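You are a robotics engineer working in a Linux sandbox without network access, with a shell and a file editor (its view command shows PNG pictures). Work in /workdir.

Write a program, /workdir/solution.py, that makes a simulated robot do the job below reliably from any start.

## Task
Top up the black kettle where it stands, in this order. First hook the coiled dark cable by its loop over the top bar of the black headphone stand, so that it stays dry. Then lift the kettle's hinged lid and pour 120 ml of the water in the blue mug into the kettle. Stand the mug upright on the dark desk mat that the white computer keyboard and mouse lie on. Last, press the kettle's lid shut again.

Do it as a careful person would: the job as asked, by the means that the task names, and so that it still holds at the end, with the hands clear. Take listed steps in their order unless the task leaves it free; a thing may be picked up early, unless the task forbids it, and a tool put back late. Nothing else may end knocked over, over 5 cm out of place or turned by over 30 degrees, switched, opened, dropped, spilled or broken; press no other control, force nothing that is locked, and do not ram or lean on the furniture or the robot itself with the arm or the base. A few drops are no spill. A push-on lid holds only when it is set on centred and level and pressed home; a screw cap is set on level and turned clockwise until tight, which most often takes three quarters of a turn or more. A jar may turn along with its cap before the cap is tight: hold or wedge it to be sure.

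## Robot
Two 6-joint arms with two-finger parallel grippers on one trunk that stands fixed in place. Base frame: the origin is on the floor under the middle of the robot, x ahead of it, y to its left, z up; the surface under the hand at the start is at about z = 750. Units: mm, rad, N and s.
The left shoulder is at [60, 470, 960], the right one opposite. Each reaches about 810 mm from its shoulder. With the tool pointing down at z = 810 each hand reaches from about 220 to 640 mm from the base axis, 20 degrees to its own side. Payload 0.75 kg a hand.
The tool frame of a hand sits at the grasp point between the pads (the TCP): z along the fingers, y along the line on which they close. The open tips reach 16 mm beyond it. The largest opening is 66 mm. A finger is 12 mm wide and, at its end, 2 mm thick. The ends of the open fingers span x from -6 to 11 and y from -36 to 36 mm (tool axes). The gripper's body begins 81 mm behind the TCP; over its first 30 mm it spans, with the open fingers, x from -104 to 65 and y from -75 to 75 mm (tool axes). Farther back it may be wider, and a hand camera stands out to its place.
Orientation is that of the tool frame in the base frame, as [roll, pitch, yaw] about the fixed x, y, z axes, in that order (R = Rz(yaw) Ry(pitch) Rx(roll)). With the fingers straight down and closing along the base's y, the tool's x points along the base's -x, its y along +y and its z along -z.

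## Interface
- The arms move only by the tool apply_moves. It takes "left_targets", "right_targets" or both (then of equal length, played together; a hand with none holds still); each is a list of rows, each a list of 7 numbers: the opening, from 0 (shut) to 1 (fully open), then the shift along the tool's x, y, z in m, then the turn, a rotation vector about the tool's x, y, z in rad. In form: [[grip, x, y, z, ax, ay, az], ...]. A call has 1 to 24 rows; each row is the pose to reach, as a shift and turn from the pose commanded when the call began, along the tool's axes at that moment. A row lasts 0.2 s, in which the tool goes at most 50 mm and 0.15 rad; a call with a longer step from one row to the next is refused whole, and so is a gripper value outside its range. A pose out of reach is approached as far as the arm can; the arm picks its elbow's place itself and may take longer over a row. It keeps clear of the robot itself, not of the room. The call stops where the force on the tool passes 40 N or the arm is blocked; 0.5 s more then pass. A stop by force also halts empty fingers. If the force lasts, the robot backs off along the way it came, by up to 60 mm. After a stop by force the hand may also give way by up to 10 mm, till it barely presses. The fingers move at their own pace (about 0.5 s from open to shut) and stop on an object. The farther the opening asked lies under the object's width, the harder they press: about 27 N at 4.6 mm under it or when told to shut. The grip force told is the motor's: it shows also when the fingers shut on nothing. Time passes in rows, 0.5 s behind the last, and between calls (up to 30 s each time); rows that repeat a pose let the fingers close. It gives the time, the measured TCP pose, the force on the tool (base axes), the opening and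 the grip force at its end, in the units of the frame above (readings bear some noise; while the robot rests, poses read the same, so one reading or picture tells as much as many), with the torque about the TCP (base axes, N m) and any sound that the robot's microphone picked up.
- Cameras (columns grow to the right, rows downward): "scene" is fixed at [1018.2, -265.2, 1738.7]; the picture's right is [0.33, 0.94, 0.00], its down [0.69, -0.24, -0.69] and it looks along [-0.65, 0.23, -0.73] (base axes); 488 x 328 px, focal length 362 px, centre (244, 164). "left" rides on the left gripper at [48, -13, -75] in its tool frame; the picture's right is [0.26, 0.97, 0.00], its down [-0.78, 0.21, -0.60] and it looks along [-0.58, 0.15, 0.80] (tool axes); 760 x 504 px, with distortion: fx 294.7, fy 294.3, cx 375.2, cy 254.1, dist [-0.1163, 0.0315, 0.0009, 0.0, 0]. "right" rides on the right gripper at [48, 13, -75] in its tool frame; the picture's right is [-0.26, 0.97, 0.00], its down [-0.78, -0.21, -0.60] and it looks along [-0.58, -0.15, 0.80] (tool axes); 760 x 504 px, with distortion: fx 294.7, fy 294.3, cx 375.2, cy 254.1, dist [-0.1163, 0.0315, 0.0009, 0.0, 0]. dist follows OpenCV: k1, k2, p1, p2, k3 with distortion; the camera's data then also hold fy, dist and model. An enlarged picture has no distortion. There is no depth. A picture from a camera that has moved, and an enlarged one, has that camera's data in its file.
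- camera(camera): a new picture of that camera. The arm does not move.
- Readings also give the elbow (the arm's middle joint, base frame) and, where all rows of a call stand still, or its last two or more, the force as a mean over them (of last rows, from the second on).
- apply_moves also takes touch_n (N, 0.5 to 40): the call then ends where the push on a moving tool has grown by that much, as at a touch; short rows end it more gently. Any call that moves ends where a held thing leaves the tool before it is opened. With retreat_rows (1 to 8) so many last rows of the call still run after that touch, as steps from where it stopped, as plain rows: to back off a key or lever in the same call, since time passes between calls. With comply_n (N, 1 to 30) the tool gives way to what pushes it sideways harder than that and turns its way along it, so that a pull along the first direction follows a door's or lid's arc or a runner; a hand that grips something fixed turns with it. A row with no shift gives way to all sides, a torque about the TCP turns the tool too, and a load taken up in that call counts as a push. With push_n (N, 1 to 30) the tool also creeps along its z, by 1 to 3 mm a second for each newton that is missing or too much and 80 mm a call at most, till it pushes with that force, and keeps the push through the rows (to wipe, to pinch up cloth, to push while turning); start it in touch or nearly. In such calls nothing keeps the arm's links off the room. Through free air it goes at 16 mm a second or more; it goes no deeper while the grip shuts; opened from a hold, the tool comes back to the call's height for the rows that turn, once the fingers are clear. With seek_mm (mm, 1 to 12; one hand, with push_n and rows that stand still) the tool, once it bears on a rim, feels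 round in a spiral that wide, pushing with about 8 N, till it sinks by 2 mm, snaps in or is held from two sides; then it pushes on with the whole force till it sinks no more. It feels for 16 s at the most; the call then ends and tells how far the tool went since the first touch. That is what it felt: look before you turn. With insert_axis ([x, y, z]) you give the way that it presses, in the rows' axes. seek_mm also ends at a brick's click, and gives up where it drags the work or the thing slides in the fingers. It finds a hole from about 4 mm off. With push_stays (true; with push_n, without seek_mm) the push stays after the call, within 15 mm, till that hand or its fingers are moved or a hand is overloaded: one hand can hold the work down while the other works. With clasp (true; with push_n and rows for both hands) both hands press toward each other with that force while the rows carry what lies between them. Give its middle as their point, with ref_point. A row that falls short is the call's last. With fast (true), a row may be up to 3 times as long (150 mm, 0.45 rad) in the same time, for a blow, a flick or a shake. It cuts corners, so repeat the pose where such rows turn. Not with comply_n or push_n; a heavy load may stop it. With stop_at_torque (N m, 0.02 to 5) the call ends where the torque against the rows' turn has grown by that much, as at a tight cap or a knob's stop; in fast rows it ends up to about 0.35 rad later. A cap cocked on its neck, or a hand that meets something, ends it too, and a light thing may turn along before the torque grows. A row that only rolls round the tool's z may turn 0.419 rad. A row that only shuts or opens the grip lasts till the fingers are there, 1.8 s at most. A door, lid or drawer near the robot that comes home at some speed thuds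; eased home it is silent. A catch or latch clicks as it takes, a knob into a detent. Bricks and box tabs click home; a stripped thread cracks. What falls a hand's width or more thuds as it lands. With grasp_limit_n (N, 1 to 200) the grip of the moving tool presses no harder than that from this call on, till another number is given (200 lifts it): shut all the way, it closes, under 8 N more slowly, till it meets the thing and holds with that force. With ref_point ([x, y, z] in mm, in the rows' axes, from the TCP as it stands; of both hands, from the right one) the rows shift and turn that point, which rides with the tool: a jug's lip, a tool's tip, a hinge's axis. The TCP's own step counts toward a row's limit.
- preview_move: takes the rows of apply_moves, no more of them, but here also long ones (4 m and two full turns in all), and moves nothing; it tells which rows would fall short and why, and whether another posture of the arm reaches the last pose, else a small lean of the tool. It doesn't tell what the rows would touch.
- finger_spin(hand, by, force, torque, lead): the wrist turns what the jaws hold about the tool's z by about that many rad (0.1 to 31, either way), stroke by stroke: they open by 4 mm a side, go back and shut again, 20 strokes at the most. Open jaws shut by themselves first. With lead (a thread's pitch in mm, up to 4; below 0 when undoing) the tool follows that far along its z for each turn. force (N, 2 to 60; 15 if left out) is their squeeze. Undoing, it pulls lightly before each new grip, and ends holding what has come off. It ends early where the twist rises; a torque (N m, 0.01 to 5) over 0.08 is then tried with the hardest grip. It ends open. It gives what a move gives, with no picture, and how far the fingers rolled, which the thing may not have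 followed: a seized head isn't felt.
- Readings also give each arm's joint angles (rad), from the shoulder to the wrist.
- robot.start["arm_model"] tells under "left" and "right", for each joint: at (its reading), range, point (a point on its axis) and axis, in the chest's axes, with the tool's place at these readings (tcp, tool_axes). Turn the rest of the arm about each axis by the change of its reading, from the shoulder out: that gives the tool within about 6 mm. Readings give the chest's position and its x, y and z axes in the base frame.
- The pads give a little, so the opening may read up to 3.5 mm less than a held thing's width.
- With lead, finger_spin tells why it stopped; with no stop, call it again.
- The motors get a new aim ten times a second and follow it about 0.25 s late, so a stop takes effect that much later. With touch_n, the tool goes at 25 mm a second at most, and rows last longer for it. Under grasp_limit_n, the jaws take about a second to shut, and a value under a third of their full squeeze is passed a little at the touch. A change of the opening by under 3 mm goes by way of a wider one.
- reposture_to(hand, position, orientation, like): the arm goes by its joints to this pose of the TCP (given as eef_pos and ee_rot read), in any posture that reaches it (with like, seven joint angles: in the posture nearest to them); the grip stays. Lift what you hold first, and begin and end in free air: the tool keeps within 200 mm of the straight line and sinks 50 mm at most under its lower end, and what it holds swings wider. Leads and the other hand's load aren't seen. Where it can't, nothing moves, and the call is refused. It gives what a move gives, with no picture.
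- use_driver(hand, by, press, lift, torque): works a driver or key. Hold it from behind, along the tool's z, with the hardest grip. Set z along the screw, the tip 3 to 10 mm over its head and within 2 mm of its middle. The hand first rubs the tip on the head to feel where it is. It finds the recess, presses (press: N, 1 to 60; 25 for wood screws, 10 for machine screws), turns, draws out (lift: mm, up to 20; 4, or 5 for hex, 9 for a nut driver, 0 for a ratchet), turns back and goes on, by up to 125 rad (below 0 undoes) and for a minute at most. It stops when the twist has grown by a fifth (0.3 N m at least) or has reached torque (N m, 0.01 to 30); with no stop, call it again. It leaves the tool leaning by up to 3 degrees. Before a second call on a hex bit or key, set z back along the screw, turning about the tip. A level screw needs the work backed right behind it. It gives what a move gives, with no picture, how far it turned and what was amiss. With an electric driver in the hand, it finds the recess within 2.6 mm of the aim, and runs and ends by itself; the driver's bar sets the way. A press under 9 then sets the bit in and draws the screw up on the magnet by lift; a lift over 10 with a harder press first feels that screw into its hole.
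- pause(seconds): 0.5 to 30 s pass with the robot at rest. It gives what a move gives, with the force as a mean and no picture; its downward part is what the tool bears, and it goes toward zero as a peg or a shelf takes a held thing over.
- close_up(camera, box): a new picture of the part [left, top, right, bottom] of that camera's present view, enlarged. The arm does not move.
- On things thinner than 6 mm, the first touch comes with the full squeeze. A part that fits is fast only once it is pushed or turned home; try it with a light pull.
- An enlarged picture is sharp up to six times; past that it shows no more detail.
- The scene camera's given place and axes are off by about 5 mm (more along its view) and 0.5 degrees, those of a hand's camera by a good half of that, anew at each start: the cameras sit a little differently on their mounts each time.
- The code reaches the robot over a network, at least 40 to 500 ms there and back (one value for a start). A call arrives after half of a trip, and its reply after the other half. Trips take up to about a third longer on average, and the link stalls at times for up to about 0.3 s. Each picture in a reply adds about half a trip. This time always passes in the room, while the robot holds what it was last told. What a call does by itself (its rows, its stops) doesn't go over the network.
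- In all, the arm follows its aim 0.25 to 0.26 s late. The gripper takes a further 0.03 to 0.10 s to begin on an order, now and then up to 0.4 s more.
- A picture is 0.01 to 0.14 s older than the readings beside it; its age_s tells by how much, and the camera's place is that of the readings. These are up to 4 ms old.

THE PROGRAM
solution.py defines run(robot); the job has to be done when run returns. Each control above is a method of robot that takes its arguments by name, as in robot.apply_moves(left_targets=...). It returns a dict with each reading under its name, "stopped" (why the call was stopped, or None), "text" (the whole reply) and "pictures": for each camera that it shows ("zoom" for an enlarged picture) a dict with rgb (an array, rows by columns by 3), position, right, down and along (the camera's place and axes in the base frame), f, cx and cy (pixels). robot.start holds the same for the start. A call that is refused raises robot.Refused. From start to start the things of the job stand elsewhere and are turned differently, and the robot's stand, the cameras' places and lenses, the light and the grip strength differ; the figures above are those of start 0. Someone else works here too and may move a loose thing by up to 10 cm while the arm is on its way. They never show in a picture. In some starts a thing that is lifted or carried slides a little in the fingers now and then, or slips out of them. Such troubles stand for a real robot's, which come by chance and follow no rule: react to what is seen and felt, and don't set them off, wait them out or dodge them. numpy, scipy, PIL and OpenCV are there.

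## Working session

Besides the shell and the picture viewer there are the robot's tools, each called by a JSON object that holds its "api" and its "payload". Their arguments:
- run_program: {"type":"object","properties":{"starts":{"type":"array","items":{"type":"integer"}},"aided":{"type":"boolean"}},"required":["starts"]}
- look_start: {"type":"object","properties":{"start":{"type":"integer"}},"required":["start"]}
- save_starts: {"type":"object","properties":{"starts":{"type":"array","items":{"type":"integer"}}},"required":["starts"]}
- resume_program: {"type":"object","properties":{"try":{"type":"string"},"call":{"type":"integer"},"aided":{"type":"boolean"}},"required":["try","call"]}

Start 0 reads:
time: 0.0
left_eef_pos: [300.4, 469.5, 1158.0]
left_ee_rot: [3.14, -0.007, 3.141]
left_force: [0.1, 0.0, -0.4]
left_wrist_torque: [0.0, -0.04, 0.0]
left_width: 66.1
left_finger_force: 0.0
left_joint angles: [0.003, -0.337, 0.0, 1.585, -0.002, 1.901, 0.002]
left_elbow: [17.5, 470.0, 1265.8]
right_eef_pos: [306.9, -177.1, 1151.8]
right_ee_rot: [-3.133, -0.005, -3.14]
right_force: [-0.2, 0.5, -1.4]
right_wrist_torque: [-0.01, -0.04, 0.0]
right_width: 66.0
right_finger_force: 0.1
right_joint angles: [0.871, 0.15, 0.0, 1.066, -0.002, 1.936, 0.867]
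right_elbow: [126.0, -391.4, 1248.1]
chest position: [0.1, -0.1, 960.1]
chest axes: [[1.0, -0.0002, 0.0], [0.0002, 1.0, 0.0], [0.0, 0.0, 1.0]]
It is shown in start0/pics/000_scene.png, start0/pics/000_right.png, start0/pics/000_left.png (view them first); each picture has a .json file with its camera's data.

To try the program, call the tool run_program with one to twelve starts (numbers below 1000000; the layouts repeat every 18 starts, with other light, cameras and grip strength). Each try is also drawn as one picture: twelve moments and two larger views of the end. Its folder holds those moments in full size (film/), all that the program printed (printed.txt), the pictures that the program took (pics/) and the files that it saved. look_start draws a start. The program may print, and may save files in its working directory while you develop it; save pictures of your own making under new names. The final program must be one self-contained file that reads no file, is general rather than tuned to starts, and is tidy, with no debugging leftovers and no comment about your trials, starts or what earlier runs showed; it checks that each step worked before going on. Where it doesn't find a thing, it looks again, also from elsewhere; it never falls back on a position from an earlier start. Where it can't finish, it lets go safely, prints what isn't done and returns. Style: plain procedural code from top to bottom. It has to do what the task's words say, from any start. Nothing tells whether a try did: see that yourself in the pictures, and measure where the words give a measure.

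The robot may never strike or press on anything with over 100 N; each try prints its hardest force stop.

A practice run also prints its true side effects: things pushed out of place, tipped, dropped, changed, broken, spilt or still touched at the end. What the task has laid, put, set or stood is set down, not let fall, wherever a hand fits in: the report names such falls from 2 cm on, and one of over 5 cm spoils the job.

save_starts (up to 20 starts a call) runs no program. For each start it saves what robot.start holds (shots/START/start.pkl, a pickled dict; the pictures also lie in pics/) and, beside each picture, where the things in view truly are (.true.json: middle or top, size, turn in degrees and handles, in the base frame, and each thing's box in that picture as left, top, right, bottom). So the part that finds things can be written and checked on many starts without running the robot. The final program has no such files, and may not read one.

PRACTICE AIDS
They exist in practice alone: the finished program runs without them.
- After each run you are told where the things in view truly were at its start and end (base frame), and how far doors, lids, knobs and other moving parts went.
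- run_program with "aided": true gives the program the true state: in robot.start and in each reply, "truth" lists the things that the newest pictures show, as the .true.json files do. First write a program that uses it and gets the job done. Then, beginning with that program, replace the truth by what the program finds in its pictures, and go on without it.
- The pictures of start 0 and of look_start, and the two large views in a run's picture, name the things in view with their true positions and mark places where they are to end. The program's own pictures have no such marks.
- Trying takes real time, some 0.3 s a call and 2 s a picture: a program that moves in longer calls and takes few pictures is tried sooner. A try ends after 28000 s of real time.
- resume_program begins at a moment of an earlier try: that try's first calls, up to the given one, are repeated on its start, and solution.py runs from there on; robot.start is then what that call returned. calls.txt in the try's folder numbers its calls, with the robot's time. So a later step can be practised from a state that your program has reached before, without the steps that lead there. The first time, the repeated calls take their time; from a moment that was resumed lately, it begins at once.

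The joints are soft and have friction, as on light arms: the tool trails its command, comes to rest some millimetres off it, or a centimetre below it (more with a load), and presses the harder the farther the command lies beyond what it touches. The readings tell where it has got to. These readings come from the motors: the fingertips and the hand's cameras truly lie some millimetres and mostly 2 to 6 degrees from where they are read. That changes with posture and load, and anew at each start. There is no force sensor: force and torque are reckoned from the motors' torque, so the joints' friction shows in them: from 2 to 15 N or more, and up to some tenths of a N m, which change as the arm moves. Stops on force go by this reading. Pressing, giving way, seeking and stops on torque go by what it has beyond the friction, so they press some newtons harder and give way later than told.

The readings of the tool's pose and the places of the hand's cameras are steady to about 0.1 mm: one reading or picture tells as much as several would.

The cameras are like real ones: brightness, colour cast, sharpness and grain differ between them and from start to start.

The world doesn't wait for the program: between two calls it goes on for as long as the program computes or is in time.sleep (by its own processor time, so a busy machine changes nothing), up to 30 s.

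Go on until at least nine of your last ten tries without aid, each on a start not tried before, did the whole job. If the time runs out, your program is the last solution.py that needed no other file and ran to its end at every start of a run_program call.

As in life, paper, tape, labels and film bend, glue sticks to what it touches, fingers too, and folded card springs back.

```bash
cd /workdir; ls -laR . | head -50; cat start0/pics/*.json; nproc; free -g; python3 -c "import cv2, scipy, numpy; print(cv2.__version__, scipy.__version__, numpy.__version__)"; pip list 2>/dev/null
```

```text
.:
total 16
drwxr-xr-x  4 agent agent 4096 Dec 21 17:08 .
drwxr-xr-x 22 root  root  4096 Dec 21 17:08 ..
drwxr-xr-x  2 agent agent 4096 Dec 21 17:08 pics
drwxr-xr-x  3 agent agent 4096 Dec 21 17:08 start0

./pics:
total 8
drwxr-xr-x 2 agent agent 4096 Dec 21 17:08 .
drwxr-xr-x 4 agent agent 4096 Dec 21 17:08 ..

./start0:
total 12
drwxr-xr-x 3 agent agent 4096 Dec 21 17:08 .
drwxr-xr-x 4 agent agent 4096 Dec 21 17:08 ..
drwxr-xr-x 2 agent agent 4096 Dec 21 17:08 pics

./start0/pics:
total 1136
drwxr-xr-x 2 agent agent   4096 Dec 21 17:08 .
drwxr-xr-x 3 agent agent   4096 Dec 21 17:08 ..
-rw-r--r-- 1 agent agent    270 Jan  1  1970 000_left.json
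-rw-r--r-- 1 agent agent 454301 Jan  1  1970 000_left.png
-rw-r--r-- 1 agent agent    274 Jan  1  1970 000_right.json
-rw-r--r-- 1 agent agent 455170 Jan  1  1970 000_right.png
-rw-r--r-- 1 agent agent    197 Jan  1  1970 000_scene.json
-rw-r--r-- 1 agent agent 225446 Jan  1  1970 000_scene.png
{"position": [253.0, 456.1, 1233.2], "right": [-0.2559, 0.9666, 0.005], "down": [0.7801, 0.2035, 0.5916], "along": [0.5709, 0.1553, -0.8062], "f": 294.7, "cx": 375.2, "cy": 254.1, "fy": 294.3, "dist": [-0.1163, 0.0315, 0.0009, 0.0, 0], "model": "radial", "age_s": 0.102}{"position": [259.3, -163.4, 1227.5], "right": [0.2543, 0.9671, -0.0087], "down": [0.7788, -0.1995, 0.5947], "along": [0.5734, -0.1581, -0.8038], "f": 294.7, "cx": 375.2, "cy": 254.1, "fy": 294.3, "dist": [-0.1163, 0.0315, 0.0009, 0.0, 0], "model": "radial", "age_s": 0.099}{"position": [1018.2, -265.2, 1738.7], "right": [0.3309, 0.9437, 0.0], "down": [0.6858, -0.2404, -0.6869], "along": [-0.6483, 0.2273, -0.7267], "f": 362.2, "cx": 244.0, "cy": 164.0, "age_s": 0.095}2
               total        used        free      shared  buff/cache   available
Mem:               3           0           3           0           0           3
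Swap:              0           0           0
4.12.0 1.16.1 2.3.5
```

View /workdir/start0/pics/000_scene.png

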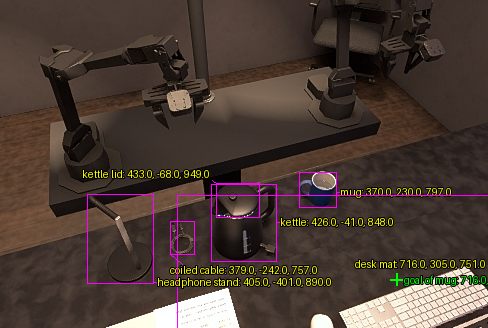

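View /workdir/start0/pics/000_right.png

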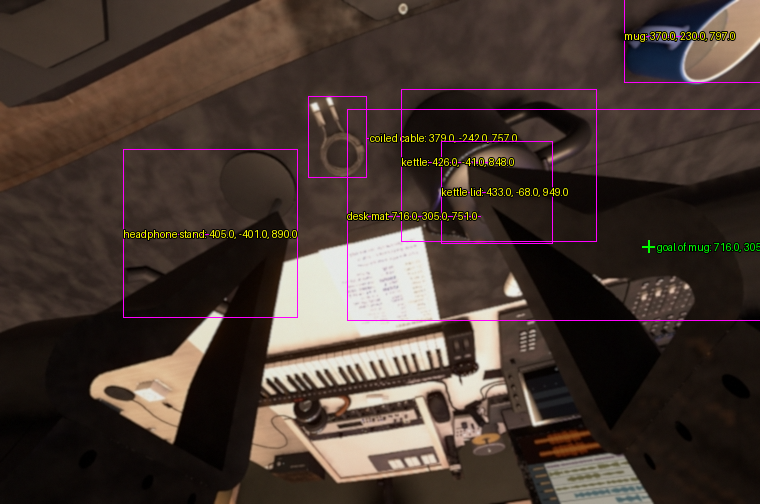

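View /workdir/start0/pics/000_left.png

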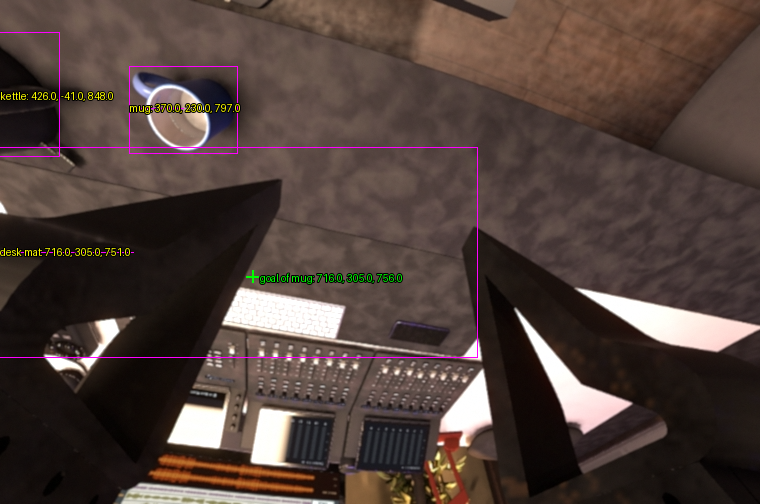

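{"api": "save_starts", "payload": {"starts": [0,1,2,3,4,5,6,7,8,9,10,11,12,13,14,15,16,17]}}

```text
shots/0: start.pkl, pics/000_scene.true.json, pics/000_right.true.json, pics/000_left.true.json
shots/1: start.pkl, pics/000_scene.true.json, pics/000_right.true.json, pics/000_left.true.json
shots/2: start.pkl, pics/000_scene.true.json, pics/000_right.true.json, pics/000_left.true.json
shots/3: start.pkl, pics/000_scene.true.json, pics/000_right.true.json, pics/000_left.true.json
shots/4: start.pkl, pics/000_scene.true.json, pics/000_right.true.json, pics/000_left.true.json
shots/5: start.pkl, pics/000_scene.true.json, pics/000_right.true.json, pics/000_left.true.json
shots/6: start.pkl, pics/000_scene.true.json, pics/000_right.true.json, pics/000_left.true.json
shots/7: start.pkl, pics/000_scene.true.json, pics/000_right.true.json, pics/000_left.true.json
shots/8: start.pkl, pics/000_scene.true.json, pics/000_right.true.json, pics/000_left.true.json
shots/9: start.pkl, pics/000_scene.true.json, pics/000_right.true.json, pics/000_left.true.json
shots/10: start.pkl, pics/000_scene.true.json, pics/000_right.true.json, pics/000_left.true.json
shots/11: start.pkl, pics/000_scene.true.json, pics/000_right.true.json, pics/000_left.true.json
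shots/12: start.pkl, pics/000_scene.true.json, pics/000_right.true.json, pics/000_left.true.json
shots/13: start.pkl, pics/000_scene.true.json, pics/000_right.true.json, pics/000_left.true.json
shots/14: start.pkl, pics/000_scene.true.json, pics/000_right.true.json, pics/000_left.true.json
shots/15: start.pkl, pics/000_scene.true.json, pics/000_right.true.json, pics/000_left.true.json
shots/16: start.pkl, pics/000_scene.true.json, pics/000_right.true.json, pics/000_left.true.json
shots/17: start.pkl, pics/000_scene.true.json, pics/000_right.true.json, pics/000_left.true.json
```

```bash
cd /workdir; ls shots/0 shots/0/pics; cat shots/0/pics/000_scene.true.json; echo; python3 -c "
import pickle
s=pickle.load(open('shots/0/start.pkl','rb'))
for k,v in s.items():
    if k=='pictures':
        for c,p in v.items(): print(c,{a:(b if a!='rgb' else b.shape) for a,b in p.items()})
    else: print(k,v)
"
```

```text
shots/0:
pics
start.pkl

shots/0/pics:
000_left.json
000_left.png
000_left.true.json
000_right.json
000_right.png
000_right.true.json
000_scene.json
000_scene.png
000_scene.true.json
{"time_s": 0.0, "things": [{"name": "coiled cable", "centre": [379.0, -242.0, 757.0], "size": [112.0, 69.0, 14.0], "yaw": -179.0, "tilt": 0, "foot_top_z": [750.0, 764.0], "box": [170, 221, 194, 254]}, {"name": "headphone stand", "top": [398.0, -406.0, 1020.0], "size": [16.0, 70.0], "yaw": -55.0}, {"name": "kettle lid", "centre": [433.0, -68.0, 949.0], "handles": [[437.0, -84.0, 972.0]], "moves": "turns", "axis": [-0.97, -0.25, 0.0], "pivot": [419.0, -12.0, 949.0], "now": -0.0, "shut_open": [0.0, 82.0], "box": [216, 183, 259, 217]}, {"name": "mug", "centre": [370.0, 230.0, 797.0], "size": [116.0, 78.0, 95.0], "yaw": -116.0, "tilt": 0, "foot_top_z": [750.0, 845.0], "handles": [[347.0, 182.0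, 805.0]], "box": [299, 172, 336, 207]}, {"name": "kettle", "centre": [426.0, -41.0, 848.0], "size": [219.0, 156.0, 196.0], "yaw": 104.0, "tilt": 0, "foot_top_z": [750.0, 946.0], "handles": [[403.0, 50.0, 863.0]], "box": [211, 184, 276, 261]}, {"name": "desk mat", "centre": [716.0, 305.0, 751.0], "size": [1200.0, 326.0, 3.0], "yaw": -91.0, "tilt": 0, "foot_top_z": [750.0, 753.0], "box": [177, 195, 488, 328]}, {"name": "headphone stand", "centre": [405.0, -401.0, 890.0], "size": [130.0, 133.0, 280.0], "yaw": -55.0, "tilt": 0, "foot_top_z": [750.0, 1030.0], "box": [87, 194, 153, 283]}]}
stopped None
text time: 0.0
left_eef_pos: [300.4, 469.5, 1158.0]
left_ee_rot: [3.14, -0.007, 3.141]
left_force: [0.1, 0.0, -0.4]
left_wrist_torque: [0.0, -0.04, 0.0]
left_width: 66.1
left_finger_force: 0.0
left_joint angles: [0.003, -0.337, 0.0, 1.585, -0.002, 1.901, 0.002]
left_elbow: [17.5, 470.0, 1265.8]
right_eef_pos: [306.9, -177.1, 1151.8]
right_ee_rot: [-3.133, -0.005, -3.14]
right_force: [-0.2, 0.5, -1.4]
right_wrist_torque: [-0.01, -0.04, 0.0]
right_width: 66.0
right_finger_force: 0.1
right_joint angles: [0.871, 0.15, 0.0, 1.066, -0.002, 1.936, 0.867]
right_elbow: [126.0, -391.4, 1248.1]
chest position: [0.1, -0.1, 960.1]
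chest axes: [[1.0, -0.0002, 0.0], [0.0002, 1.0, 0.0], [0.0, 0.0, 1.0]]
time 0.0
left_eef_pos [300.4, 469.5, 1158.0]
left_ee_rot [3.14, -0.007, 3.141]
left_force [0.1, 0.0, -0.4]
left_wrist_torque [0.0, -0.04, 0.0]
left_width 66.1
left_finger_force 0.0
left_joint angles [0.003, -0.337, 0.0, 1.585, -0.002, 1.901, 0.002]
left_elbow [17.5, 470.0, 1265.8]
right_eef_pos [306.9, -177.1, 1151.8]
right_ee_rot [-3.133, -0.005, -3.14]
right_force [-0.2, 0.5, -1.4]
right_wrist_torque [-0.01, -0.04, 0.0]
right_width 66.0
right_finger_force 0.1
right_joint angles [0.871, 0.15, 0.0, 1.066, -0.002, 1.936, 0.867]
right_elbow [126.0, -391.4, 1248.1]
chest position [0.1, -0.1, 960.1]
chest axes [[1.0, -0.0002, 0.0], [0.0002, 1.0, 0.0], [0.0, 0.0, 1.0]]
scene {'position': array([1018.2, -265.2, 1738.7]), 'right': array([0.3309, 0.9437, 0.    ]), 'down': array([ 0.6858, -0.2404, -0.6869]), 'along': array([-0.6483,  0.2273, -0.7267]), 'f': 362.2, 'cx': 244.0, 'cy': 164.0, 'age_s': 0.095, 'rgb': (328, 488, 3)}
right {'position': array([ 259.3, -163.4, 1227.5]), 'right': array([ 0.2543,  0.9671, -0.0087]), 'down': array([ 0.7788, -0.1995,  0.5947]), 'along': array([ 0.5734, -0.1581, -0.8038]), 'f': 294.7, 'cx': 375.2, 'cy': 254.1, 'fy': 294.3, 'dist': array([-0.1163,  0.0315,  0.0009,  0.    ,  0.    ]), 'model': 'radial', 'age_s': 0.099, 'rgb': (504, 760, 3)}
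left {'position': array([ 253. ,  456.1, 1233.2]), 'right': array([-0.2559,  0.9666,  0.005 ]), 'down': array([0.7801, 0.2035, 0.5916]), 'along': array([ 0.5709,  0.1553, -0.8062]), 'f': 294.7, 'cx': 375.2, 'cy': 254.1, 'fy': 294.3, 'dist': array([-0.1163,  0.0315,  0.0009,  0.    ,  0.    ]), 'model': 'radial', 'age_s': 0.102, 'rgb': (504, 760, 3)}
arm_model {'left': {'at': [0.00332, -0.33615, 0.0, 1.58528, -0.00209, 1.90084, 0.00175], 'range': [[-3.05433, 3.05433], [-1.81514, 1.22173], [0.0, 0.0], [0.03491, 3.10669], [-3.05433, 3.05433], [-1.8326, 2.19911], [-3.05433, 3.05433]], 'point': [[60.0, 470.0, -48.1], [60.0, 470.0, 0.0], [60.0, 470.0, 0.0], [17.2, 470.1, 302.8], [207.0, 469.5, 366.1], [301.8, 469.2, 397.7], [301.0, 469.4, 293.0]], 'axis': [[0.0, 0.0, -1.0], [0.0033, 1.0, 0.0], [0.0, 0.0, 0.0], [0.0033, 1.0, 0.0], [-0.9487, 0.0031, -0.3162], [0.0026, 1.0, 0.002], [0.0083, -0.002, 1.0]], 'slides': [False, False, False, False, False, False, False], 'tcp': [300.3, 469.6, 198.0], 'tool_axes': [[-1.0, 0.0, 0.0076], [0.0001, 1.0, 0.002], [-0.0076, 0.002, -1.0]]}, 'right': {'at': [0.87109, 0.15045, 0.0, 1.06692, -0.00157, 1.93487, 0.86778], 'range': [[-3.05433, 3.05433], [-1.81514, 1.22173], [0.0, 0.0], [0.03491, 3.10669], [-3.05433, 3.05433], [-1.8326, 2.19911], [-3.05433, 3.05433]], 'point': [[60.0, -470.0, -48.0], [60.0, -470.0, 0.0], [60.0, -470.0, 0.0], [126.9, -390.5, 287.7], [247.7, -247.0, 356.9], [308.1, -175.2, 391.5], [307.5, -176.2, 286.8]], 'axis': [[0.0, 0.0, 1.0], [-0.765, 0.644, 0.0], [0.0, 0.0, 0.0], [-0.765, 0.644, 0.0], [0.6042, 0.7178, 0.3461], [-0.7647, 0.6444, -0.0014], [-0.0059, -0.0092, -0.9999]], 'slides': [False, False, False, False, False, False, False], 'tcp': [307.1, -177.1, 191.8], 'tool_axes': [[-1.0, -0.002, 0.0051], [-0.002, 1.0, -0.0092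], [-0.0051, -0.0092, -0.9999]]}}
```

```bash
cd /workdir; python3 -c "
import pickle,json,numpy as np,cv2
ims=[]
for i in range(18):
    s=pickle.load(open(f'shots/{i}/start.pkl','rb'))
    print('---',i,s['left_eef_pos'],s['right_eef_pos'],s['chest position'],s['pictures']['scene']['position'],s['pictures']['scene']['along'],s['pictures']['scene']['f'],s['pictures']['scene']['rgb'].shape, s['pictures']['left']['f'], s['pictures']['left']['rgb'].shape)
    seen={}
    for c in ['scene','left','right']:
        for t in json.load(open(f'shots/{i}/pics/000_{c}.true.json'))['things']:
            k=t['name']+('top' if 'top' in t else '')
            if k not in seen:
                seen[k]=t
    for k in sorted(seen):
        t=seen[k]
        print('  ',k,{a:b for a,b in t.items() if a not in('name','box','moves','tilt')})
    ims.append(s['pictures']['scene']['rgb'])
for n in range(2):
    m=np.vstack([np.hstack(ims[n*9+r*3:n*9+r*3+3]) for r in range(3)])
    cv2.imwrite(f'pics/scenes{n}.png',m[:,:,::-1])
"
```

```text
--- 0 [300.4, 469.5, 1158.0] [306.9, -177.1, 1151.8] [0.1, -0.1, 960.1] [1018.2 -265.2 1738.7] [-0.6483  0.2273 -0.7267] 362.2 (328, 488, 3) 294.7 (504, 760, 3)
   coiled cable {'centre': [379.0, -242.0, 757.0], 'size': [112.0, 69.0, 14.0], 'yaw': -179.0, 'foot_top_z': [750.0, 764.0]}
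   desk mat {'centre': [716.0, 305.0, 751.0], 'size': [1200.0, 326.0, 3.0], 'yaw': -91.0, 'foot_top_z': [750.0, 753.0]}
   headphone stand {'centre': [405.0, -401.0, 890.0], 'size': [130.0, 133.0, 280.0], 'yaw': -55.0, 'foot_top_z': [750.0, 1030.0]}
   headphone standtop {'top': [398.0, -406.0, 1020.0], 'size': [16.0, 70.0], 'yaw': -55.0}
   kettle {'centre': [426.0, -41.0, 848.0], 'size': [219.0, 156.0, 196.0], 'yaw': 104.0, 'foot_top_z': [750.0, 946.0], 'handles': [[403.0, 50.0, 863.0]]}
   kettle lid {'centre': [433.0, -68.0, 949.0], 'handles': [[437.0, -84.0, 972.0]], 'axis': [-0.97, -0.25, 0.0], 'pivot': [419.0, -12.0, 949.0], 'now': -0.0, 'shut_open': [0.0, 82.0]}
   mug {'centre': [370.0, 230.0, 797.0], 'size': [116.0, 78.0, 95.0], 'yaw': -116.0, 'foot_top_z': [750.0, 845.0], 'handles': [[347.0, 182.0, 805.0]]}
--- 1 [300.3, 469.8, 1157.9] [273.8, -225.4, 1152.9] [0.0, -0.0, 960.1] [ 546.6 -537.2 1780.2] [-0.1612  0.4376 -0.8846] 323.1 (328, 488, 3) 294.7 (504, 760, 3)
   coiled cable {'centre': [267.0, -280.0, 757.0], 'size': [112.0, 69.0, 14.0], 'yaw': -126.0, 'foot_top_z': [750.0, 764.0]}
   desk mat {'centre': [666.0, 255.0, 751.0], 'size': [1200.0, 326.0, 3.0], 'yaw': -91.0, 'foot_top_z': [750.0, 753.0]}
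   headphone standtop {'top': [432.0, -458.0, 1020.0], 'size': [16.0, 70.0], 'yaw': -176.0}
   kettle {'centre': [420.0, -121.0, 848.0], 'size': [219.0, 156.0, 196.0], 'yaw': -90.0, 'foot_top_z': [750.0, 946.0], 'handles': [[420.0, -215.0, 863.0]]}
   kettle lid {'centre': [421.0, -93.0, 949.0], 'handles': [[420.0, -77.0, 972.0]], 'axis': [1.0, 0.0, 0.0], 'pivot': [420.0, -152.0, 949.0], 'now': -0.0, 'shut_open': [0.0, 82.0]}
   kettle switch {'centre': [323.0, -145.0, 772.0], 'handles': [[319.0, -148.0, 776.0]], 'axis': [0.5, -0.87, 0.0], 'pivot': [357.0, -126.0, 772.0], 'now': -0.0, 'shut_open': [0.0, 14.0]}
   mug {'centre': [399.0, 215.0, 797.0], 'size': [116.0, 78.0, 95.0], 'yaw': 38.0, 'foot_top_z': [750.0, 845.0], 'handles': [[441.0, 248.0, 805.0]]}
--- 2 [300.5, 469.8, 1174.3] [266.8, -233.3, 1176.7] [-0.0, 0.1, 960.0] [1186.4  -68.8 1555.6] [-0.7986  0.0423 -0.6004] 379.2 (328, 488, 3) 294.7 (504, 760, 3)
   coiled cable {'centre': [328.0, -363.0, 757.0], 'size': [112.0, 69.0, 14.0], 'yaw': 87.0, 'foot_top_z': [750.0, 764.0]}
   desk mat {'centre': [716.0, 255.0, 751.0], 'size': [1200.0, 326.0, 3.0], 'yaw': -91.0, 'foot_top_z': [750.0, 753.0]}
   headphone standtop {'top': [476.0, -439.0, 1020.0], 'size': [16.0, 70.0], 'yaw': -171.0}
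   kettle {'centre': [379.0, -64.0, 848.0], 'size': [219.0, 156.0, 196.0], 'yaw': -64.0, 'foot_top_z': [750.0, 946.0], 'handles': [[421.0, -148.0, 863.0]]}
   kettle lid {'centre': [367.0, -39.0, 949.0], 'handles': [[359.0, -25.0, 972.0]], 'axis': [0.9, 0.44, 0.0], 'pivot': [392.0, -91.0, 949.0], 'now': -0.0, 'shut_open': [0.0, 82.0]}
   kettle switch {'centre': [303.0, -129.0, 772.0], 'handles': [[300.0, -133.0, 776.0]], 'axis': [0.83, -0.56, 0.0], 'pivot': [325.0, -96.0, 772.0], 'now': -0.0, 'shut_open': [0.0, 14.0]}
   mug {'centre': [364.0, 172.0, 797.0], 'size': [116.0, 78.0, 95.0], 'yaw': 88.0, 'foot_top_z': [750.0, 845.0], 'handles': [[365.0, 225.0, 805.0]]}
--- 3 [273.8, 97.3, 1151.6] [255.5, -136.6, 1151.6] [0.2, -0.0, 960.0] [ 185.1 -914.7 1909.1] [ 0.1343  0.682  -0.7189] 450.6 (328, 488, 3) 294.7 (504, 760, 3)
   coiled cable {'centre': [381.0, -229.0, 757.0], 'size': [112.0, 69.0, 14.0], 'yaw': 4.0, 'foot_top_z': [750.0, 764.0]}
   desk mat {'centre': [716.0, 305.0, 751.0], 'size': [1200.0, 326.0, 3.0], 'yaw': -91.0, 'foot_top_z': [750.0, 753.0]}
   headphone standtop {'top': [468.0, -373.0, 1020.0], 'size': [16.0, 70.0], 'yaw': -177.0}
   kettle {'centre': [412.0, -23.0, 848.0], 'size': [219.0, 156.0, 196.0], 'yaw': -2.0, 'foot_top_z': [750.0, 946.0], 'handles': [[506.0, -26.0, 863.0]]}
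   kettle lid {'centre': [384.0, -22.0, 949.0], 'handles': [[368.0, -22.0, 972.0]], 'axis': [0.03, 1.0, 0.0], 'pivot': [442.0, -24.0, 949.0], 'now': -0.0, 'shut_open': [0.0, 82.0]}
   kettle switch {'centre': [433.0, -120.0, 772.0], 'handles': [[436.0, -125.0, 776.0]], 'axis': [0.88, 0.47, 0.0], 'pivot': [415.0, -86.0, 772.0], 'now': -0.0, 'shut_open': [0.0, 14.0]}
   mug {'centre': [439.0, 202.0, 797.0], 'size': [116.0, 78.0, 95.0], 'yaw': 62.0, 'foot_top_z': [750.0, 845.0], 'handles': [[464.0, 249.0, 805.0]]}
--- 4 [300.5, 470.0, 1158.4] [303.0, -184.7, 1152.1] [-0.0, 0.0, 959.9] [ 671.7 -751.5 1962.7] [-0.2746  0.5631 -0.7794] 450.6 (328, 488, 3) 294.7 (504, 760, 3)
   coiled cable {'centre': [263.0, -118.0, 757.0], 'size': [112.0, 69.0, 14.0], 'yaw': -168.0, 'foot_top_z': [750.0, 764.0]}
   desk mat {'centre': [666.0, 305.0, 751.0], 'size': [1200.0, 326.0, 3.0], 'yaw': -91.0, 'foot_top_z': [750.0, 753.0]}
   headphone stand {'centre': [318.0, -399.0, 890.0], 'size': [130.0, 133.0, 280.0], 'yaw': -152.0, 'foot_top_z': [750.0, 1030.0]}
   headphone standtop {'top': [314.0, -391.0, 1020.0], 'size': [16.0, 70.0], 'yaw': -152.0}
   kettle {'centre': [420.0, -72.0, 848.0], 'size': [219.0, 156.0, 196.0], 'yaw': -90.0, 'foot_top_z': [750.0, 946.0], 'handles': [[420.0, -165.0, 863.0]]}
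   kettle lid {'centre': [421.0, -44.0, 949.0], 'handles': [[420.0, -27.0, 972.0]], 'axis': [1.0, 0.0, 0.0], 'pivot': [420.0, -102.0, 949.0], 'now': -0.0, 'shut_open': [0.0, 82.0]}
   kettle switch {'centre': [323.0, -96.0, 772.0], 'handles': [[319.0, -98.0, 776.0]], 'axis': [0.5, -0.87, 0.0], 'pivot': [357.0, -76.0, 772.0], 'now': -0.0, 'shut_open': [0.0, 14.0]}
   mug {'centre': [332.0, 288.0, 797.0], 'size': [116.0, 78.0, 95.0], 'yaw': -88.0, 'foot_top_z': [750.0, 845.0], 'handles': [[333.0, 234.0, 805.0]]}
--- 5 [273.9, 97.5, 1151.4] [307.3, -177.2, 1152.1] [0.0, 0.2, 960.0] [ 357.6 1058.4 1801.3] [ 0.064  -0.7786 -0.6243] 450.6 (328, 488, 3) 294.7 (504, 760, 3)
   coiled cable {'centre': [287.0, -229.0, 757.0], 'size': [112.0, 69.0, 14.0], 'yaw': -72.0, 'foot_top_z': [750.0, 764.0]}
   desk mat {'centre': [716.0, 355.0, 751.0], 'size': [1200.0, 326.0, 3.0], 'yaw': -91.0, 'foot_top_z': [750.0, 753.0]}
   headphone stand {'centre': [452.0, -311.0, 890.0], 'size': [130.0, 133.0, 280.0], 'yaw': 178.0, 'foot_top_z': [750.0, 1030.0]}
   headphone standtop {'top': [452.0, -302.0, 1020.0], 'size': [16.0, 70.0], 'yaw': 178.0}
   kettle {'centre': [384.0, 8.0, 848.0], 'size': [219.0, 156.0, 196.0], 'yaw': 177.0, 'foot_top_z': [750.0, 946.0], 'handles': [[290.0, 12.0, 863.0]]}
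   kettle lid {'centre': [412.0, 6.0, 949.0], 'handles': [[428.0, 5.0, 972.0]], 'axis': [-0.05, -1.0, 0.0], 'pivot': [354.0, 9.0, 949.0], 'now': -0.0, 'shut_open': [0.0, 82.0]}
   kettle switch {'centre': [364.0, 105.0, 772.0], 'handles': [[362.0, 110.0, 776.0]], 'axis': [-0.89, -0.45, 0.0], 'pivot': [382.0, 70.0, 772.0], 'now': -0.0, 'shut_open': [0.0, 14.0]}
   mug {'centre': [374.0, 180.0, 797.0], 'size': [116.0, 78.0, 95.0], 'yaw': -38.0, 'foot_top_z': [750.0, 845.0], 'handles': [[416.0, 147.0, 805.0]]}
--- 6 [260.7, 127.3, 1151.7] [274.1, -95.2, 1150.9] [0.0, 0.1, 959.9] [ 746.7  515.  1724.2] [-0.4289 -0.3766 -0.8211] 266.6 (328, 488, 3) 294.7 (504, 760, 3)
   coiled cable {'centre': [291.0, -177.0, 757.0], 'size': [112.0, 69.0, 14.0], 'yaw': -141.0, 'foot_top_z': [750.0, 764.0]}
   desk mat {'centre': [666.0, 405.0, 751.0], 'size': [1200.0, 326.0, 3.0], 'yaw': -91.0, 'foot_top_z': [750.0, 753.0]}
   headphone stand {'centre': [435.0, -201.0, 891.0], 'size': [130.0, 133.0, 280.0], 'yaw': -90.0, 'foot_top_z': [750.0, 1033.0]}
   headphone standtop {'top': [423.0, -202.0, 1021.0], 'size': [16.0, 70.0], 'yaw': -90.0}
   kettle {'centre': [344.0, 4.0, 848.0], 'size': [219.0, 156.0, 196.0], 'yaw': -169.0, 'foot_top_z': [750.0, 946.0], 'handles': [[252.0, -14.0, 863.0]]}
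   kettle lid {'centre': [372.0, 9.0, 949.0], 'handles': [[388.0, 13.0, 972.0]], 'axis': [0.19, -0.98, 0.0], 'pivot': [315.0, -2.0, 949.0], 'now': -0.0, 'shut_open': [0.0, 82.0]}
   kettle switch {'centre': [302.0, 94.0, 772.0], 'handles': [[299.0, 98.0, 776.0]], 'axis': [-0.75, -0.66, 0.0], 'pivot': [328.0, 64.0, 772.0], 'now': -0.0, 'shut_open': [0.0, 14.0]}
   mug {'centre': [343.0, 403.0, 797.0], 'size': [116.0, 78.0, 95.0], 'yaw': 94.0, 'foot_top_z': [750.0, 845.0], 'handles': [[340.0, 456.0, 805.0]]}
--- 7 [270.9, 105.2, 1151.6] [309.5, -172.5, 1151.2] [-0.0, -0.0, 960.0] [ 684.1 -509.  1693.2] [-0.2785  0.5436 -0.7918] 408.5 (328, 488, 3) 294.7 (504, 760, 3)
   coiled cable {'centre': [337.0, -213.0, 757.0], 'size': [112.0, 69.0, 14.0], 'yaw': -49.0, 'foot_top_z': [750.0, 764.0]}
   desk mat {'centre': [716.0, 355.0, 751.0], 'size': [1200.0, 326.0, 3.0], 'yaw': -91.0, 'foot_top_z': [750.0, 753.0]}
   headphone stand {'centre': [485.0, -251.0, 891.0], 'size': [130.0, 133.0, 280.0], 'yaw': -90.0, 'foot_top_z': [750.0, 1033.0]}
   headphone standtop {'top': [473.0, -252.0, 1021.0], 'size': [16.0, 70.0], 'yaw': -90.0}
   kettle {'centre': [412.0, 4.0, 848.0], 'size': [219.0, 156.0, 196.0], 'yaw': 174.0, 'foot_top_z': [750.0, 946.0], 'handles': [[319.0, 14.0, 863.0]]}
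   kettle lid {'centre': [440.0, 0.0, 949.0], 'handles': [[456.0, -1.0, 972.0]], 'axis': [-0.11, -0.99, 0.0], 'pivot': [382.0, 7.0, 949.0], 'now': -0.0, 'shut_open': [0.0, 82.0]}
   kettle switch {'centre': [399.0, 102.0, 772.0], 'handles': [[397.0, 107.0, 776.0]], 'axis': [-0.92, -0.4, 0.0], 'pivot': [414.0, 66.0, 772.0], 'now': -0.0, 'shut_open': [0.0, 14.0]}
   mug {'centre': [332.0, 223.0, 797.0], 'size': [116.0, 78.0, 95.0], 'yaw': 0.0, 'foot_top_z': [750.0, 845.0], 'handles': [[386.0, 223.0, 805.0]]}
--- 8 [282.2, 71.3, 1150.3] [277.2, -220.3, 1152.3] [0.0, -0.1, 959.9] [1372.6  -13.2 1880.8] [-0.7131 -0.0438 -0.6997] 450.6 (328, 488, 3) 294.7 (504, 760, 3)
   coiled cable {'centre': [295.0, -203.0, 757.0], 'size': [112.0, 69.0, 14.0], 'yaw': 74.0, 'foot_top_z': [750.0, 764.0]}
   desk mat {'centre': [716.0, 305.0, 751.0], 'size': [1200.0, 326.0, 3.0], 'yaw': -91.0, 'foot_top_z': [750.0, 753.0]}
   headphone stand {'centre': [368.0, -385.0, 890.0], 'size': [130.0, 133.0, 280.0], 'yaw': 34.0, 'foot_top_z': [750.0, 1030.0]}
   headphone standtop {'top': [373.0, -392.0, 1020.0], 'size': [16.0, 70.0], 'yaw': 34.0}
   kettle {'centre': [470.0, -71.0, 848.0], 'size': [219.0, 156.0, 196.0], 'yaw': -90.0, 'foot_top_z': [750.0, 946.0], 'handles': [[470.0, -165.0, 863.0]]}
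   kettle lid {'centre': [471.0, -43.0, 949.0], 'handles': [[470.0, -27.0, 972.0]], 'axis': [1.0, 0.0, 0.0], 'pivot': [470.0, -102.0, 949.0], 'now': -0.0, 'shut_open': [0.0, 82.0]}
   kettle switch {'centre': [373.0, -95.0, 772.0], 'handles': [[369.0, -98.0, 776.0]], 'axis': [0.5, -0.87, 0.0], 'pivot': [407.0, -76.0, 772.0], 'now': -0.0, 'shut_open': [0.0, 14.0]}
   mug {'centre': [426.0, 149.0, 797.0], 'size': [116.0, 78.0, 95.0], 'yaw': -131.0, 'foot_top_z': [750.0, 845.0], 'handles': [[391.0, 109.0, 805.0]]}
--- 9 [258.3, 133.5, 1151.6] [279.4, -80.8, 1151.3] [0.1, 0.0, 959.9] [ 729.4  673.7 1593.7] [-0.4496 -0.5565 -0.6987] 283.2 (328, 488, 3) 294.7 (504, 760, 3)
   coiled cable {'centre': [246.0, -202.0, 757.0], 'size': [112.0, 69.0, 14.0], 'yaw': 165.0, 'foot_top_z': [750.0, 764.0]}
   desk mat {'centre': [666.0, 355.0, 751.0], 'size': [1200.0, 326.0, 3.0], 'yaw': -91.0, 'foot_top_z': [750.0, 753.0]}
   headphone stand {'centre': [402.0, -263.0, 890.0], 'size': [130.0, 133.0, 280.0], 'yaw': -89.0, 'foot_top_z': [750.0, 1030.0]}
   headphone standtop {'top': [393.0, -263.0, 1020.0], 'size': [16.0, 70.0], 'yaw': -89.0}
   kettle {'centre': [376.0, 10.0, 848.0], 'size': [219.0, 156.0, 196.0], 'yaw': -79.0, 'foot_top_z': [750.0, 946.0], 'handles': [[394.0, -82.0, 863.0]]}
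   kettle lid {'centre': [371.0, 38.0, 949.0], 'handles': [[367.0, 54.0, 972.0]], 'axis': [0.98, 0.19, 0.0], 'pivot': [382.0, -19.0, 949.0], 'now': -0.0, 'shut_open': [0.0, 82.0]}
   kettle switch {'centre': [286.0, -32.0, 772.0], 'handles': [[282.0, -35.0, 776.0]], 'axis': [0.66, -0.75, 0.0], 'pivot': [316.0, -6.0, 772.0], 'now': -0.0, 'shut_open': [0.0, 14.0]}
   mug {'centre': [353.0, 355.0, 797.0], 'size': [116.0, 78.0, 95.0], 'yaw': 29.0, 'foot_top_z': [750.0, 845.0], 'handles': [[399.0, 381.0, 805.0]]}
--- 10 [300.3, 470.6, 1158.0] [259.6, -128.9, 1152.0] [-0.1, 0.1, 960.1] [ 384.7  621.6 1725. ] [-0.0013 -0.6517 -0.7585] 340.5 (328, 488, 3) 294.7 (504, 760, 3)
   coiled cable {'centre': [248.0, -232.0, 757.0], 'size': [112.0, 69.0, 14.0], 'yaw': -54.0, 'foot_top_z': [750.0, 764.0]}
   desk mat {'centre': [666.0, 305.0, 751.0], 'size': [1200.0, 326.0, 3.0], 'yaw': -91.0, 'foot_top_z': [750.0, 753.0]}
   headphone stand {'centre': [435.0, -301.0, 891.0], 'size': [130.0, 133.0, 280.0], 'yaw': -90.0, 'foot_top_z': [750.0, 1033.0]}
   headphone standtop {'top': [423.0, -302.0, 1021.0], 'size': [16.0, 70.0], 'yaw': -90.0}
   kettle {'centre': [323.0, -20.0, 848.0], 'size': [219.0, 156.0, 196.0], 'yaw': 159.0, 'foot_top_z': [750.0, 946.0], 'handles': [[235.0, 14.0, 863.0]]}
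   kettle lid {'centre': [349.0, -30.0, 949.0], 'handles': [[364.0, -36.0, 972.0]], 'axis': [-0.36, -0.93, 0.0], 'pivot': [295.0, -9.0, 949.0], 'now': -0.0, 'shut_open': [0.0, 82.0]}
   kettle switch {'centre': [335.0, 79.0, 772.0], 'handles': [[334.0, 84.0, 776.0]], 'axis': [-0.99, -0.16, 0.0], 'pivot': [341.0, 40.0, 772.0], 'now': -0.0, 'shut_open': [0.0, 14.0]}
   mug {'centre': [302.0, 188.0, 797.0], 'size': [116.0, 78.0, 95.0], 'yaw': 143.0, 'foot_top_z': [750.0, 845.0], 'handles': [[259.0, 220.0, 805.0]]}
--- 11 [300.3, 470.4, 1170.6] [296.2, -295.9, 1173.0] [0.2, -0.0, 959.9] [1011.4 -288.9 1643.5] [-0.7069  0.2637 -0.6563] 384.4 (328, 488, 3) 294.7 (504, 760, 3)
   coiled cable {'centre': [248.0, -399.0, 757.0], 'size': [112.0, 69.0, 14.0], 'yaw': 78.0, 'foot_top_z': [750.0, 764.0]}
   desk mat {'centre': [666.0, 255.0, 751.0], 'size': [1200.0, 326.0, 3.0], 'yaw': -91.0, 'foot_top_z': [750.0, 753.0]}
   headphone stand {'centre': [406.0, -462.0, 890.0], 'size': [130.0, 133.0, 280.0], 'yaw': 160.0, 'foot_top_z': [750.0, 1030.0]}
   headphone standtop {'top': [409.0, -454.0, 1020.0], 'size': [16.0, 70.0], 'yaw': 160.0}
   kettle {'centre': [322.0, -131.0, 848.0], 'size': [219.0, 156.0, 196.0], 'yaw': -122.0, 'foot_top_z': [750.0, 946.0], 'handles': [[272.0, -210.0, 863.0]]}
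   kettle lid {'centre': [338.0, -107.0, 949.0], 'handles': [[346.0, -93.0, 972.0]], 'axis': [0.85, -0.53, 0.0], 'pivot': [306.0, -156.0, 949.0], 'now': -0.0, 'shut_open': [0.0, 82.0]}
   mug {'centre': [290.0, 103.0, 797.0], 'size': [116.0, 78.0, 95.0], 'yaw': 55.0, 'foot_top_z': [750.0, 845.0], 'handles': [[321.0, 147.0, 805.0]]}
--- 12 [300.5, 470.4, 1157.7] [274.4, -224.7, 1152.4] [-0.1, -0.1, 960.1] [ 962.7  118.9 1710. ] [-0.6198 -0.1005 -0.7783] 327.1 (328, 488, 3) 294.7 (504, 760, 3)
   coiled cable {'centre': [256.0, -280.0, 757.0], 'size': [112.0, 69.0, 14.0], 'yaw': -4.0, 'foot_top_z': [750.0, 764.0]}
   desk mat {'centre': [666.0, 255.0, 751.0], 'size': [1200.0, 326.0, 3.0], 'yaw': -91.0, 'foot_top_z': [750.0, 753.0]}
   headphone stand {'centre': [411.0, -465.0, 890.0], 'size': [130.0, 133.0, 280.0], 'yaw': 156.0, 'foot_top_z': [750.0, 1030.0]}
   headphone standtop {'top': [415.0, -457.0, 1020.0], 'size': [16.0, 70.0], 'yaw': 156.0}
   kettle {'centre': [329.0, -38.0, 848.0], 'size': [219.0, 156.0, 196.0], 'yaw': 45.0, 'foot_top_z': [750.0, 946.0], 'handles': [[395.0, 29.0, 863.0]]}
   kettle lid {'centre': [309.0, -57.0, 949.0], 'handles': [[298.0, -69.0, 972.0]], 'axis': [-0.71, 0.7, 0.0], 'pivot': [350.0, -16.0, 949.0], 'now': -0.0, 'shut_open': [0.0, 82.0]}
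   kettle switch {'centre': [415.0, -88.0, 772.0], 'handles': [[420.0, -90.0, 776.0]], 'axis': [0.25, 0.97, 0.0], 'pivot': [377.0, -78.0, 772.0], 'now': -0.0, 'shut_open': [0.0, 14.0]}
   mug {'centre': [406.0, 187.0, 797.0], 'size': [116.0, 78.0, 95.0], 'yaw': -160.0, 'foot_top_z': [750.0, 845.0], 'handles': [[356.0, 169.0, 805.0]]}
--- 13 [281.5, 72.2, 1150.2] [305.4, -179.9, 1151.6] [-0.0, 0.1, 960.1] [1084.1 -591.1 1935.1] [-0.5337  0.4688 -0.7038] 450.6 (328, 488, 3) 294.7 (504, 760, 3)
   coiled cable {'centre': [304.0, -213.0, 757.0], 'size': [112.0, 69.0, 14.0], 'yaw': 97.0, 'foot_top_z': [750.0, 764.0]}
   desk mat {'centre': [716.0, 355.0, 751.0], 'size': [1200.0, 326.0, 3.0], 'yaw': -91.0, 'foot_top_z': [750.0, 753.0]}
   headphone stand {'centre': [471.0, -352.0, 890.0], 'size': [130.0, 133.0, 280.0], 'yaw': -90.0, 'foot_top_z': [750.0, 1030.0]}
   headphone standtop {'top': [462.0, -352.0, 1020.0], 'size': [16.0, 70.0], 'yaw': -90.0}
   kettle {'centre': [382.0, -2.0, 848.0], 'size': [219.0, 156.0, 196.0], 'yaw': -20.0, 'foot_top_z': [750.0, 946.0], 'handles': [[470.0, -33.0, 863.0]]}
   kettle lid {'centre': [355.0, 8.0, 949.0], 'handles': [[340.0, 13.0, 972.0]], 'axis': [0.34, 0.94, 0.0], 'pivot': [410.0, -12.0, 949.0], 'now': -0.0, 'shut_open': [0.0, 82.0]}
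   kettle switch {'centre': [372.0, -101.0, 772.0], 'handles': [[373.0, -106.0, 776.0]], 'axis': [0.98, 0.18, 0.0], 'pivot': [365.0, -62.0, 772.0], 'now': -0.0, 'shut_open': [0.0, 14.0]}
   mug {'centre': [308.0, 275.0, 797.0], 'size': [116.0, 78.0, 95.0], 'yaw': 9.0, 'foot_top_z': [750.0, 845.0], 'handles': [[361.0, 283.0, 805.0]]}
--- 14 [263.2, 123.1, 1151.1] [273.2, -97.1, 1151.6] [-0.1, 0.2, 960.1] [ 981.1 -413.6 1566.9] [-0.6303  0.5041 -0.5904] 425.4 (328, 488, 3) 294.7 (504, 760, 3)
   coiled cable {'centre': [259.0, -167.0, 757.0], 'size': [112.0, 69.0, 14.0], 'yaw': -48.0, 'foot_top_z': [750.0, 764.0]}
   desk mat {'centre': [666.0, 355.0, 751.0], 'size': [1200.0, 326.0, 3.0], 'yaw': -91.0, 'foot_top_z': [750.0, 753.0]}
   headphone standtop {'top': [404.0, -349.0, 1020.0], 'size': [16.0, 70.0], 'yaw': -137.0}
   kettle {'centre': [362.0, 32.0, 848.0], 'size': [219.0, 156.0, 196.0], 'yaw': -172.0, 'foot_top_z': [750.0, 946.0], 'handles': [[269.0, 19.0, 863.0]]}
   kettle lid {'centre': [390.0, 35.0, 949.0], 'handles': [[406.0, 38.0, 972.0]], 'axis': [0.13, -0.99, 0.0], 'pivot': [332.0, 28.0, 949.0], 'now': -0.0, 'shut_open': [0.0, 82.0]}
   kettle switch {'centre': [325.0, 124.0, 772.0], 'handles': [[322.0, 128.0, 776.0]], 'axis': [-0.79, -0.61, 0.0], 'pivot': [349.0, 93.0, 772.0], 'now': -0.0, 'shut_open': [0.0, 14.0]}
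   mug {'centre': [336.0, 344.0, 797.0], 'size': [116.0, 78.0, 95.0], 'yaw': 31.0, 'foot_top_z': [750.0, 845.0], 'handles': [[382.0, 372.0, 805.0]]}
--- 15 [279.0, 81.4, 1151.1] [259.9, -128.9, 1152.3] [-0.1, 0.2, 959.9] [ 940.9  -96.7 1747.8] [-0.6086  0.1219 -0.784 ] 378.2 (328, 488, 3) 294.7 (504, 760, 3)
   coiled cable {'centre': [265.0, -53.0, 757.0], 'size': [112.0, 69.0, 14.0], 'yaw': -128.0, 'foot_top_z': [750.0, 764.0]}
   desk mat {'centre': [666.0, 355.0, 751.0], 'size': [1200.0, 326.0, 3.0], 'yaw': -91.0, 'foot_top_z': [750.0, 753.0]}
   headphone stand {'centre': [365.0, -270.0, 890.0], 'size': [130.0, 133.0, 280.0], 'yaw': 37.0, 'foot_top_z': [750.0, 1030.0]}
   headphone standtop {'top': [370.0, -277.0, 1020.0], 'size': [16.0, 70.0], 'yaw': 37.0}
   kettle {'centre': [420.0, -21.0, 848.0], 'size': [219.0, 156.0, 196.0], 'yaw': -90.0, 'foot_top_z': [750.0, 946.0], 'handles': [[420.0, -115.0, 863.0]]}
   kettle lid {'centre': [421.0, 7.0, 949.0], 'handles': [[420.0, 23.0, 972.0]], 'axis': [1.0, 0.0, 0.0], 'pivot': [420.0, -52.0, 949.0], 'now': -0.0, 'shut_open': [0.0, 82.0]}
   kettle switch {'centre': [323.0, -45.0, 772.0], 'handles': [[319.0, -48.0, 776.0]], 'axis': [0.5, -0.87, 0.0], 'pivot': [357.0, -26.0, 772.0], 'now': -0.0, 'shut_open': [0.0, 14.0]}
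   mug {'centre': [356.0, 237.0, 797.0], 'size': [116.0, 78.0, 95.0], 'yaw': -107.0, 'foot_top_z': [750.0, 845.0], 'handles': [[340.0, 186.0, 805.0]]}
--- 16 [266.6, 115.4, 1151.4] [279.1, -81.3, 1151.0] [-0.2, 0.0, 960.0] [ 855.6 -337.1 1651.9] [-0.5327  0.473  -0.7018] 416.1 (328, 488, 3) 294.7 (504, 760, 3)
   coiled cable {'centre': [241.0, -180.0, 757.0], 'size': [112.0, 69.0, 14.0], 'yaw': -76.0, 'foot_top_z': [750.0, 764.0]}
   desk mat {'centre': [666.0, 355.0, 751.0], 'size': [1200.0, 326.0, 3.0], 'yaw': -91.0, 'foot_top_z': [750.0, 753.0]}
   headphone stand {'centre': [435.0, -251.0, 891.0], 'size': [130.0, 133.0, 280.0], 'yaw': -90.0, 'foot_top_z': [750.0, 1033.0]}
   headphone standtop {'top': [423.0, -252.0, 1021.0], 'size': [16.0, 70.0], 'yaw': -90.0}
   kettle {'centre': [334.0, 65.0, 848.0], 'size': [219.0, 156.0, 196.0], 'yaw': -167.0, 'foot_top_z': [750.0, 946.0], 'handles': [[243.0, 43.0, 863.0]]}
   kettle lid {'centre': [362.0, 71.0, 949.0], 'handles': [[378.0, 75.0, 972.0]], 'axis': [0.23, -0.97, 0.0], 'pivot': [305.0, 58.0, 949.0], 'now': -0.0, 'shut_open': [0.0, 82.0]}
   kettle switch {'centre': [289.0, 153.0, 772.0], 'handles': [[285.0, 157.0, 776.0]], 'axis': [-0.73, -0.69, 0.0], 'pivot': [315.0, 125.0, 772.0], 'now': -0.0, 'shut_open': [0.0, 14.0]}
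   mug {'centre': [385.0, 340.0, 797.0], 'size': [116.0, 78.0, 95.0], 'yaw': -28.0, 'foot_top_z': [750.0, 845.0], 'handles': [[432.0, 315.0, 805.0]]}
--- 17 [282.5, 68.9, 1150.2] [254.5, -139.2, 1152.4] [-0.1, 0.0, 959.9] [1029.1 -152.5 1628. ] [-0.7235  0.1732 -0.6683] 388.0 (328, 488, 3) 294.7 (504, 760, 3)
   coiled cable {'centre': [302.0, -253.0, 757.0], 'size': [112.0, 69.0, 14.0], 'yaw': 167.0, 'foot_top_z': [750.0, 764.0]}
   desk mat {'centre': [666.0, 305.0, 751.0], 'size': [1200.0, 326.0, 3.0], 'yaw': -91.0, 'foot_top_z': [750.0, 753.0]}
   headphone standtop {'top': [428.0, -384.0, 1020.0], 'size': [16.0, 70.0], 'yaw': 170.0}
   kettle {'centre': [345.0, -24.0, 848.0], 'size': [219.0, 156.0, 196.0], 'yaw': 106.0, 'foot_top_z': [750.0, 946.0], 'handles': [[320.0, 66.0, 863.0]]}
   kettle lid {'centre': [353.0, -51.0, 949.0], 'handles': [[358.0, -66.0, 972.0]], 'axis': [-0.96, -0.27, 0.0], 'pivot': [337.0, 5.0, 949.0], 'now': -0.0, 'shut_open': [0.0, 82.0]}
   kettle switch {'centre': [432.0, 26.0, 772.0], 'handles': [[435.0, 29.0, 776.0]], 'axis': [-0.72, 0.7, 0.0], 'pivot': [404.0, -2.0, 772.0], 'now': -0.0, 'shut_open': [0.0, 14.0]}
   mug {'centre': [375.0, 329.0, 797.0], 'size': [116.0, 78.0, 95.0], 'yaw': 71.0, 'foot_top_z': [750.0, 845.0], 'handles': [[392.0, 380.0, 805.0]]}
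```

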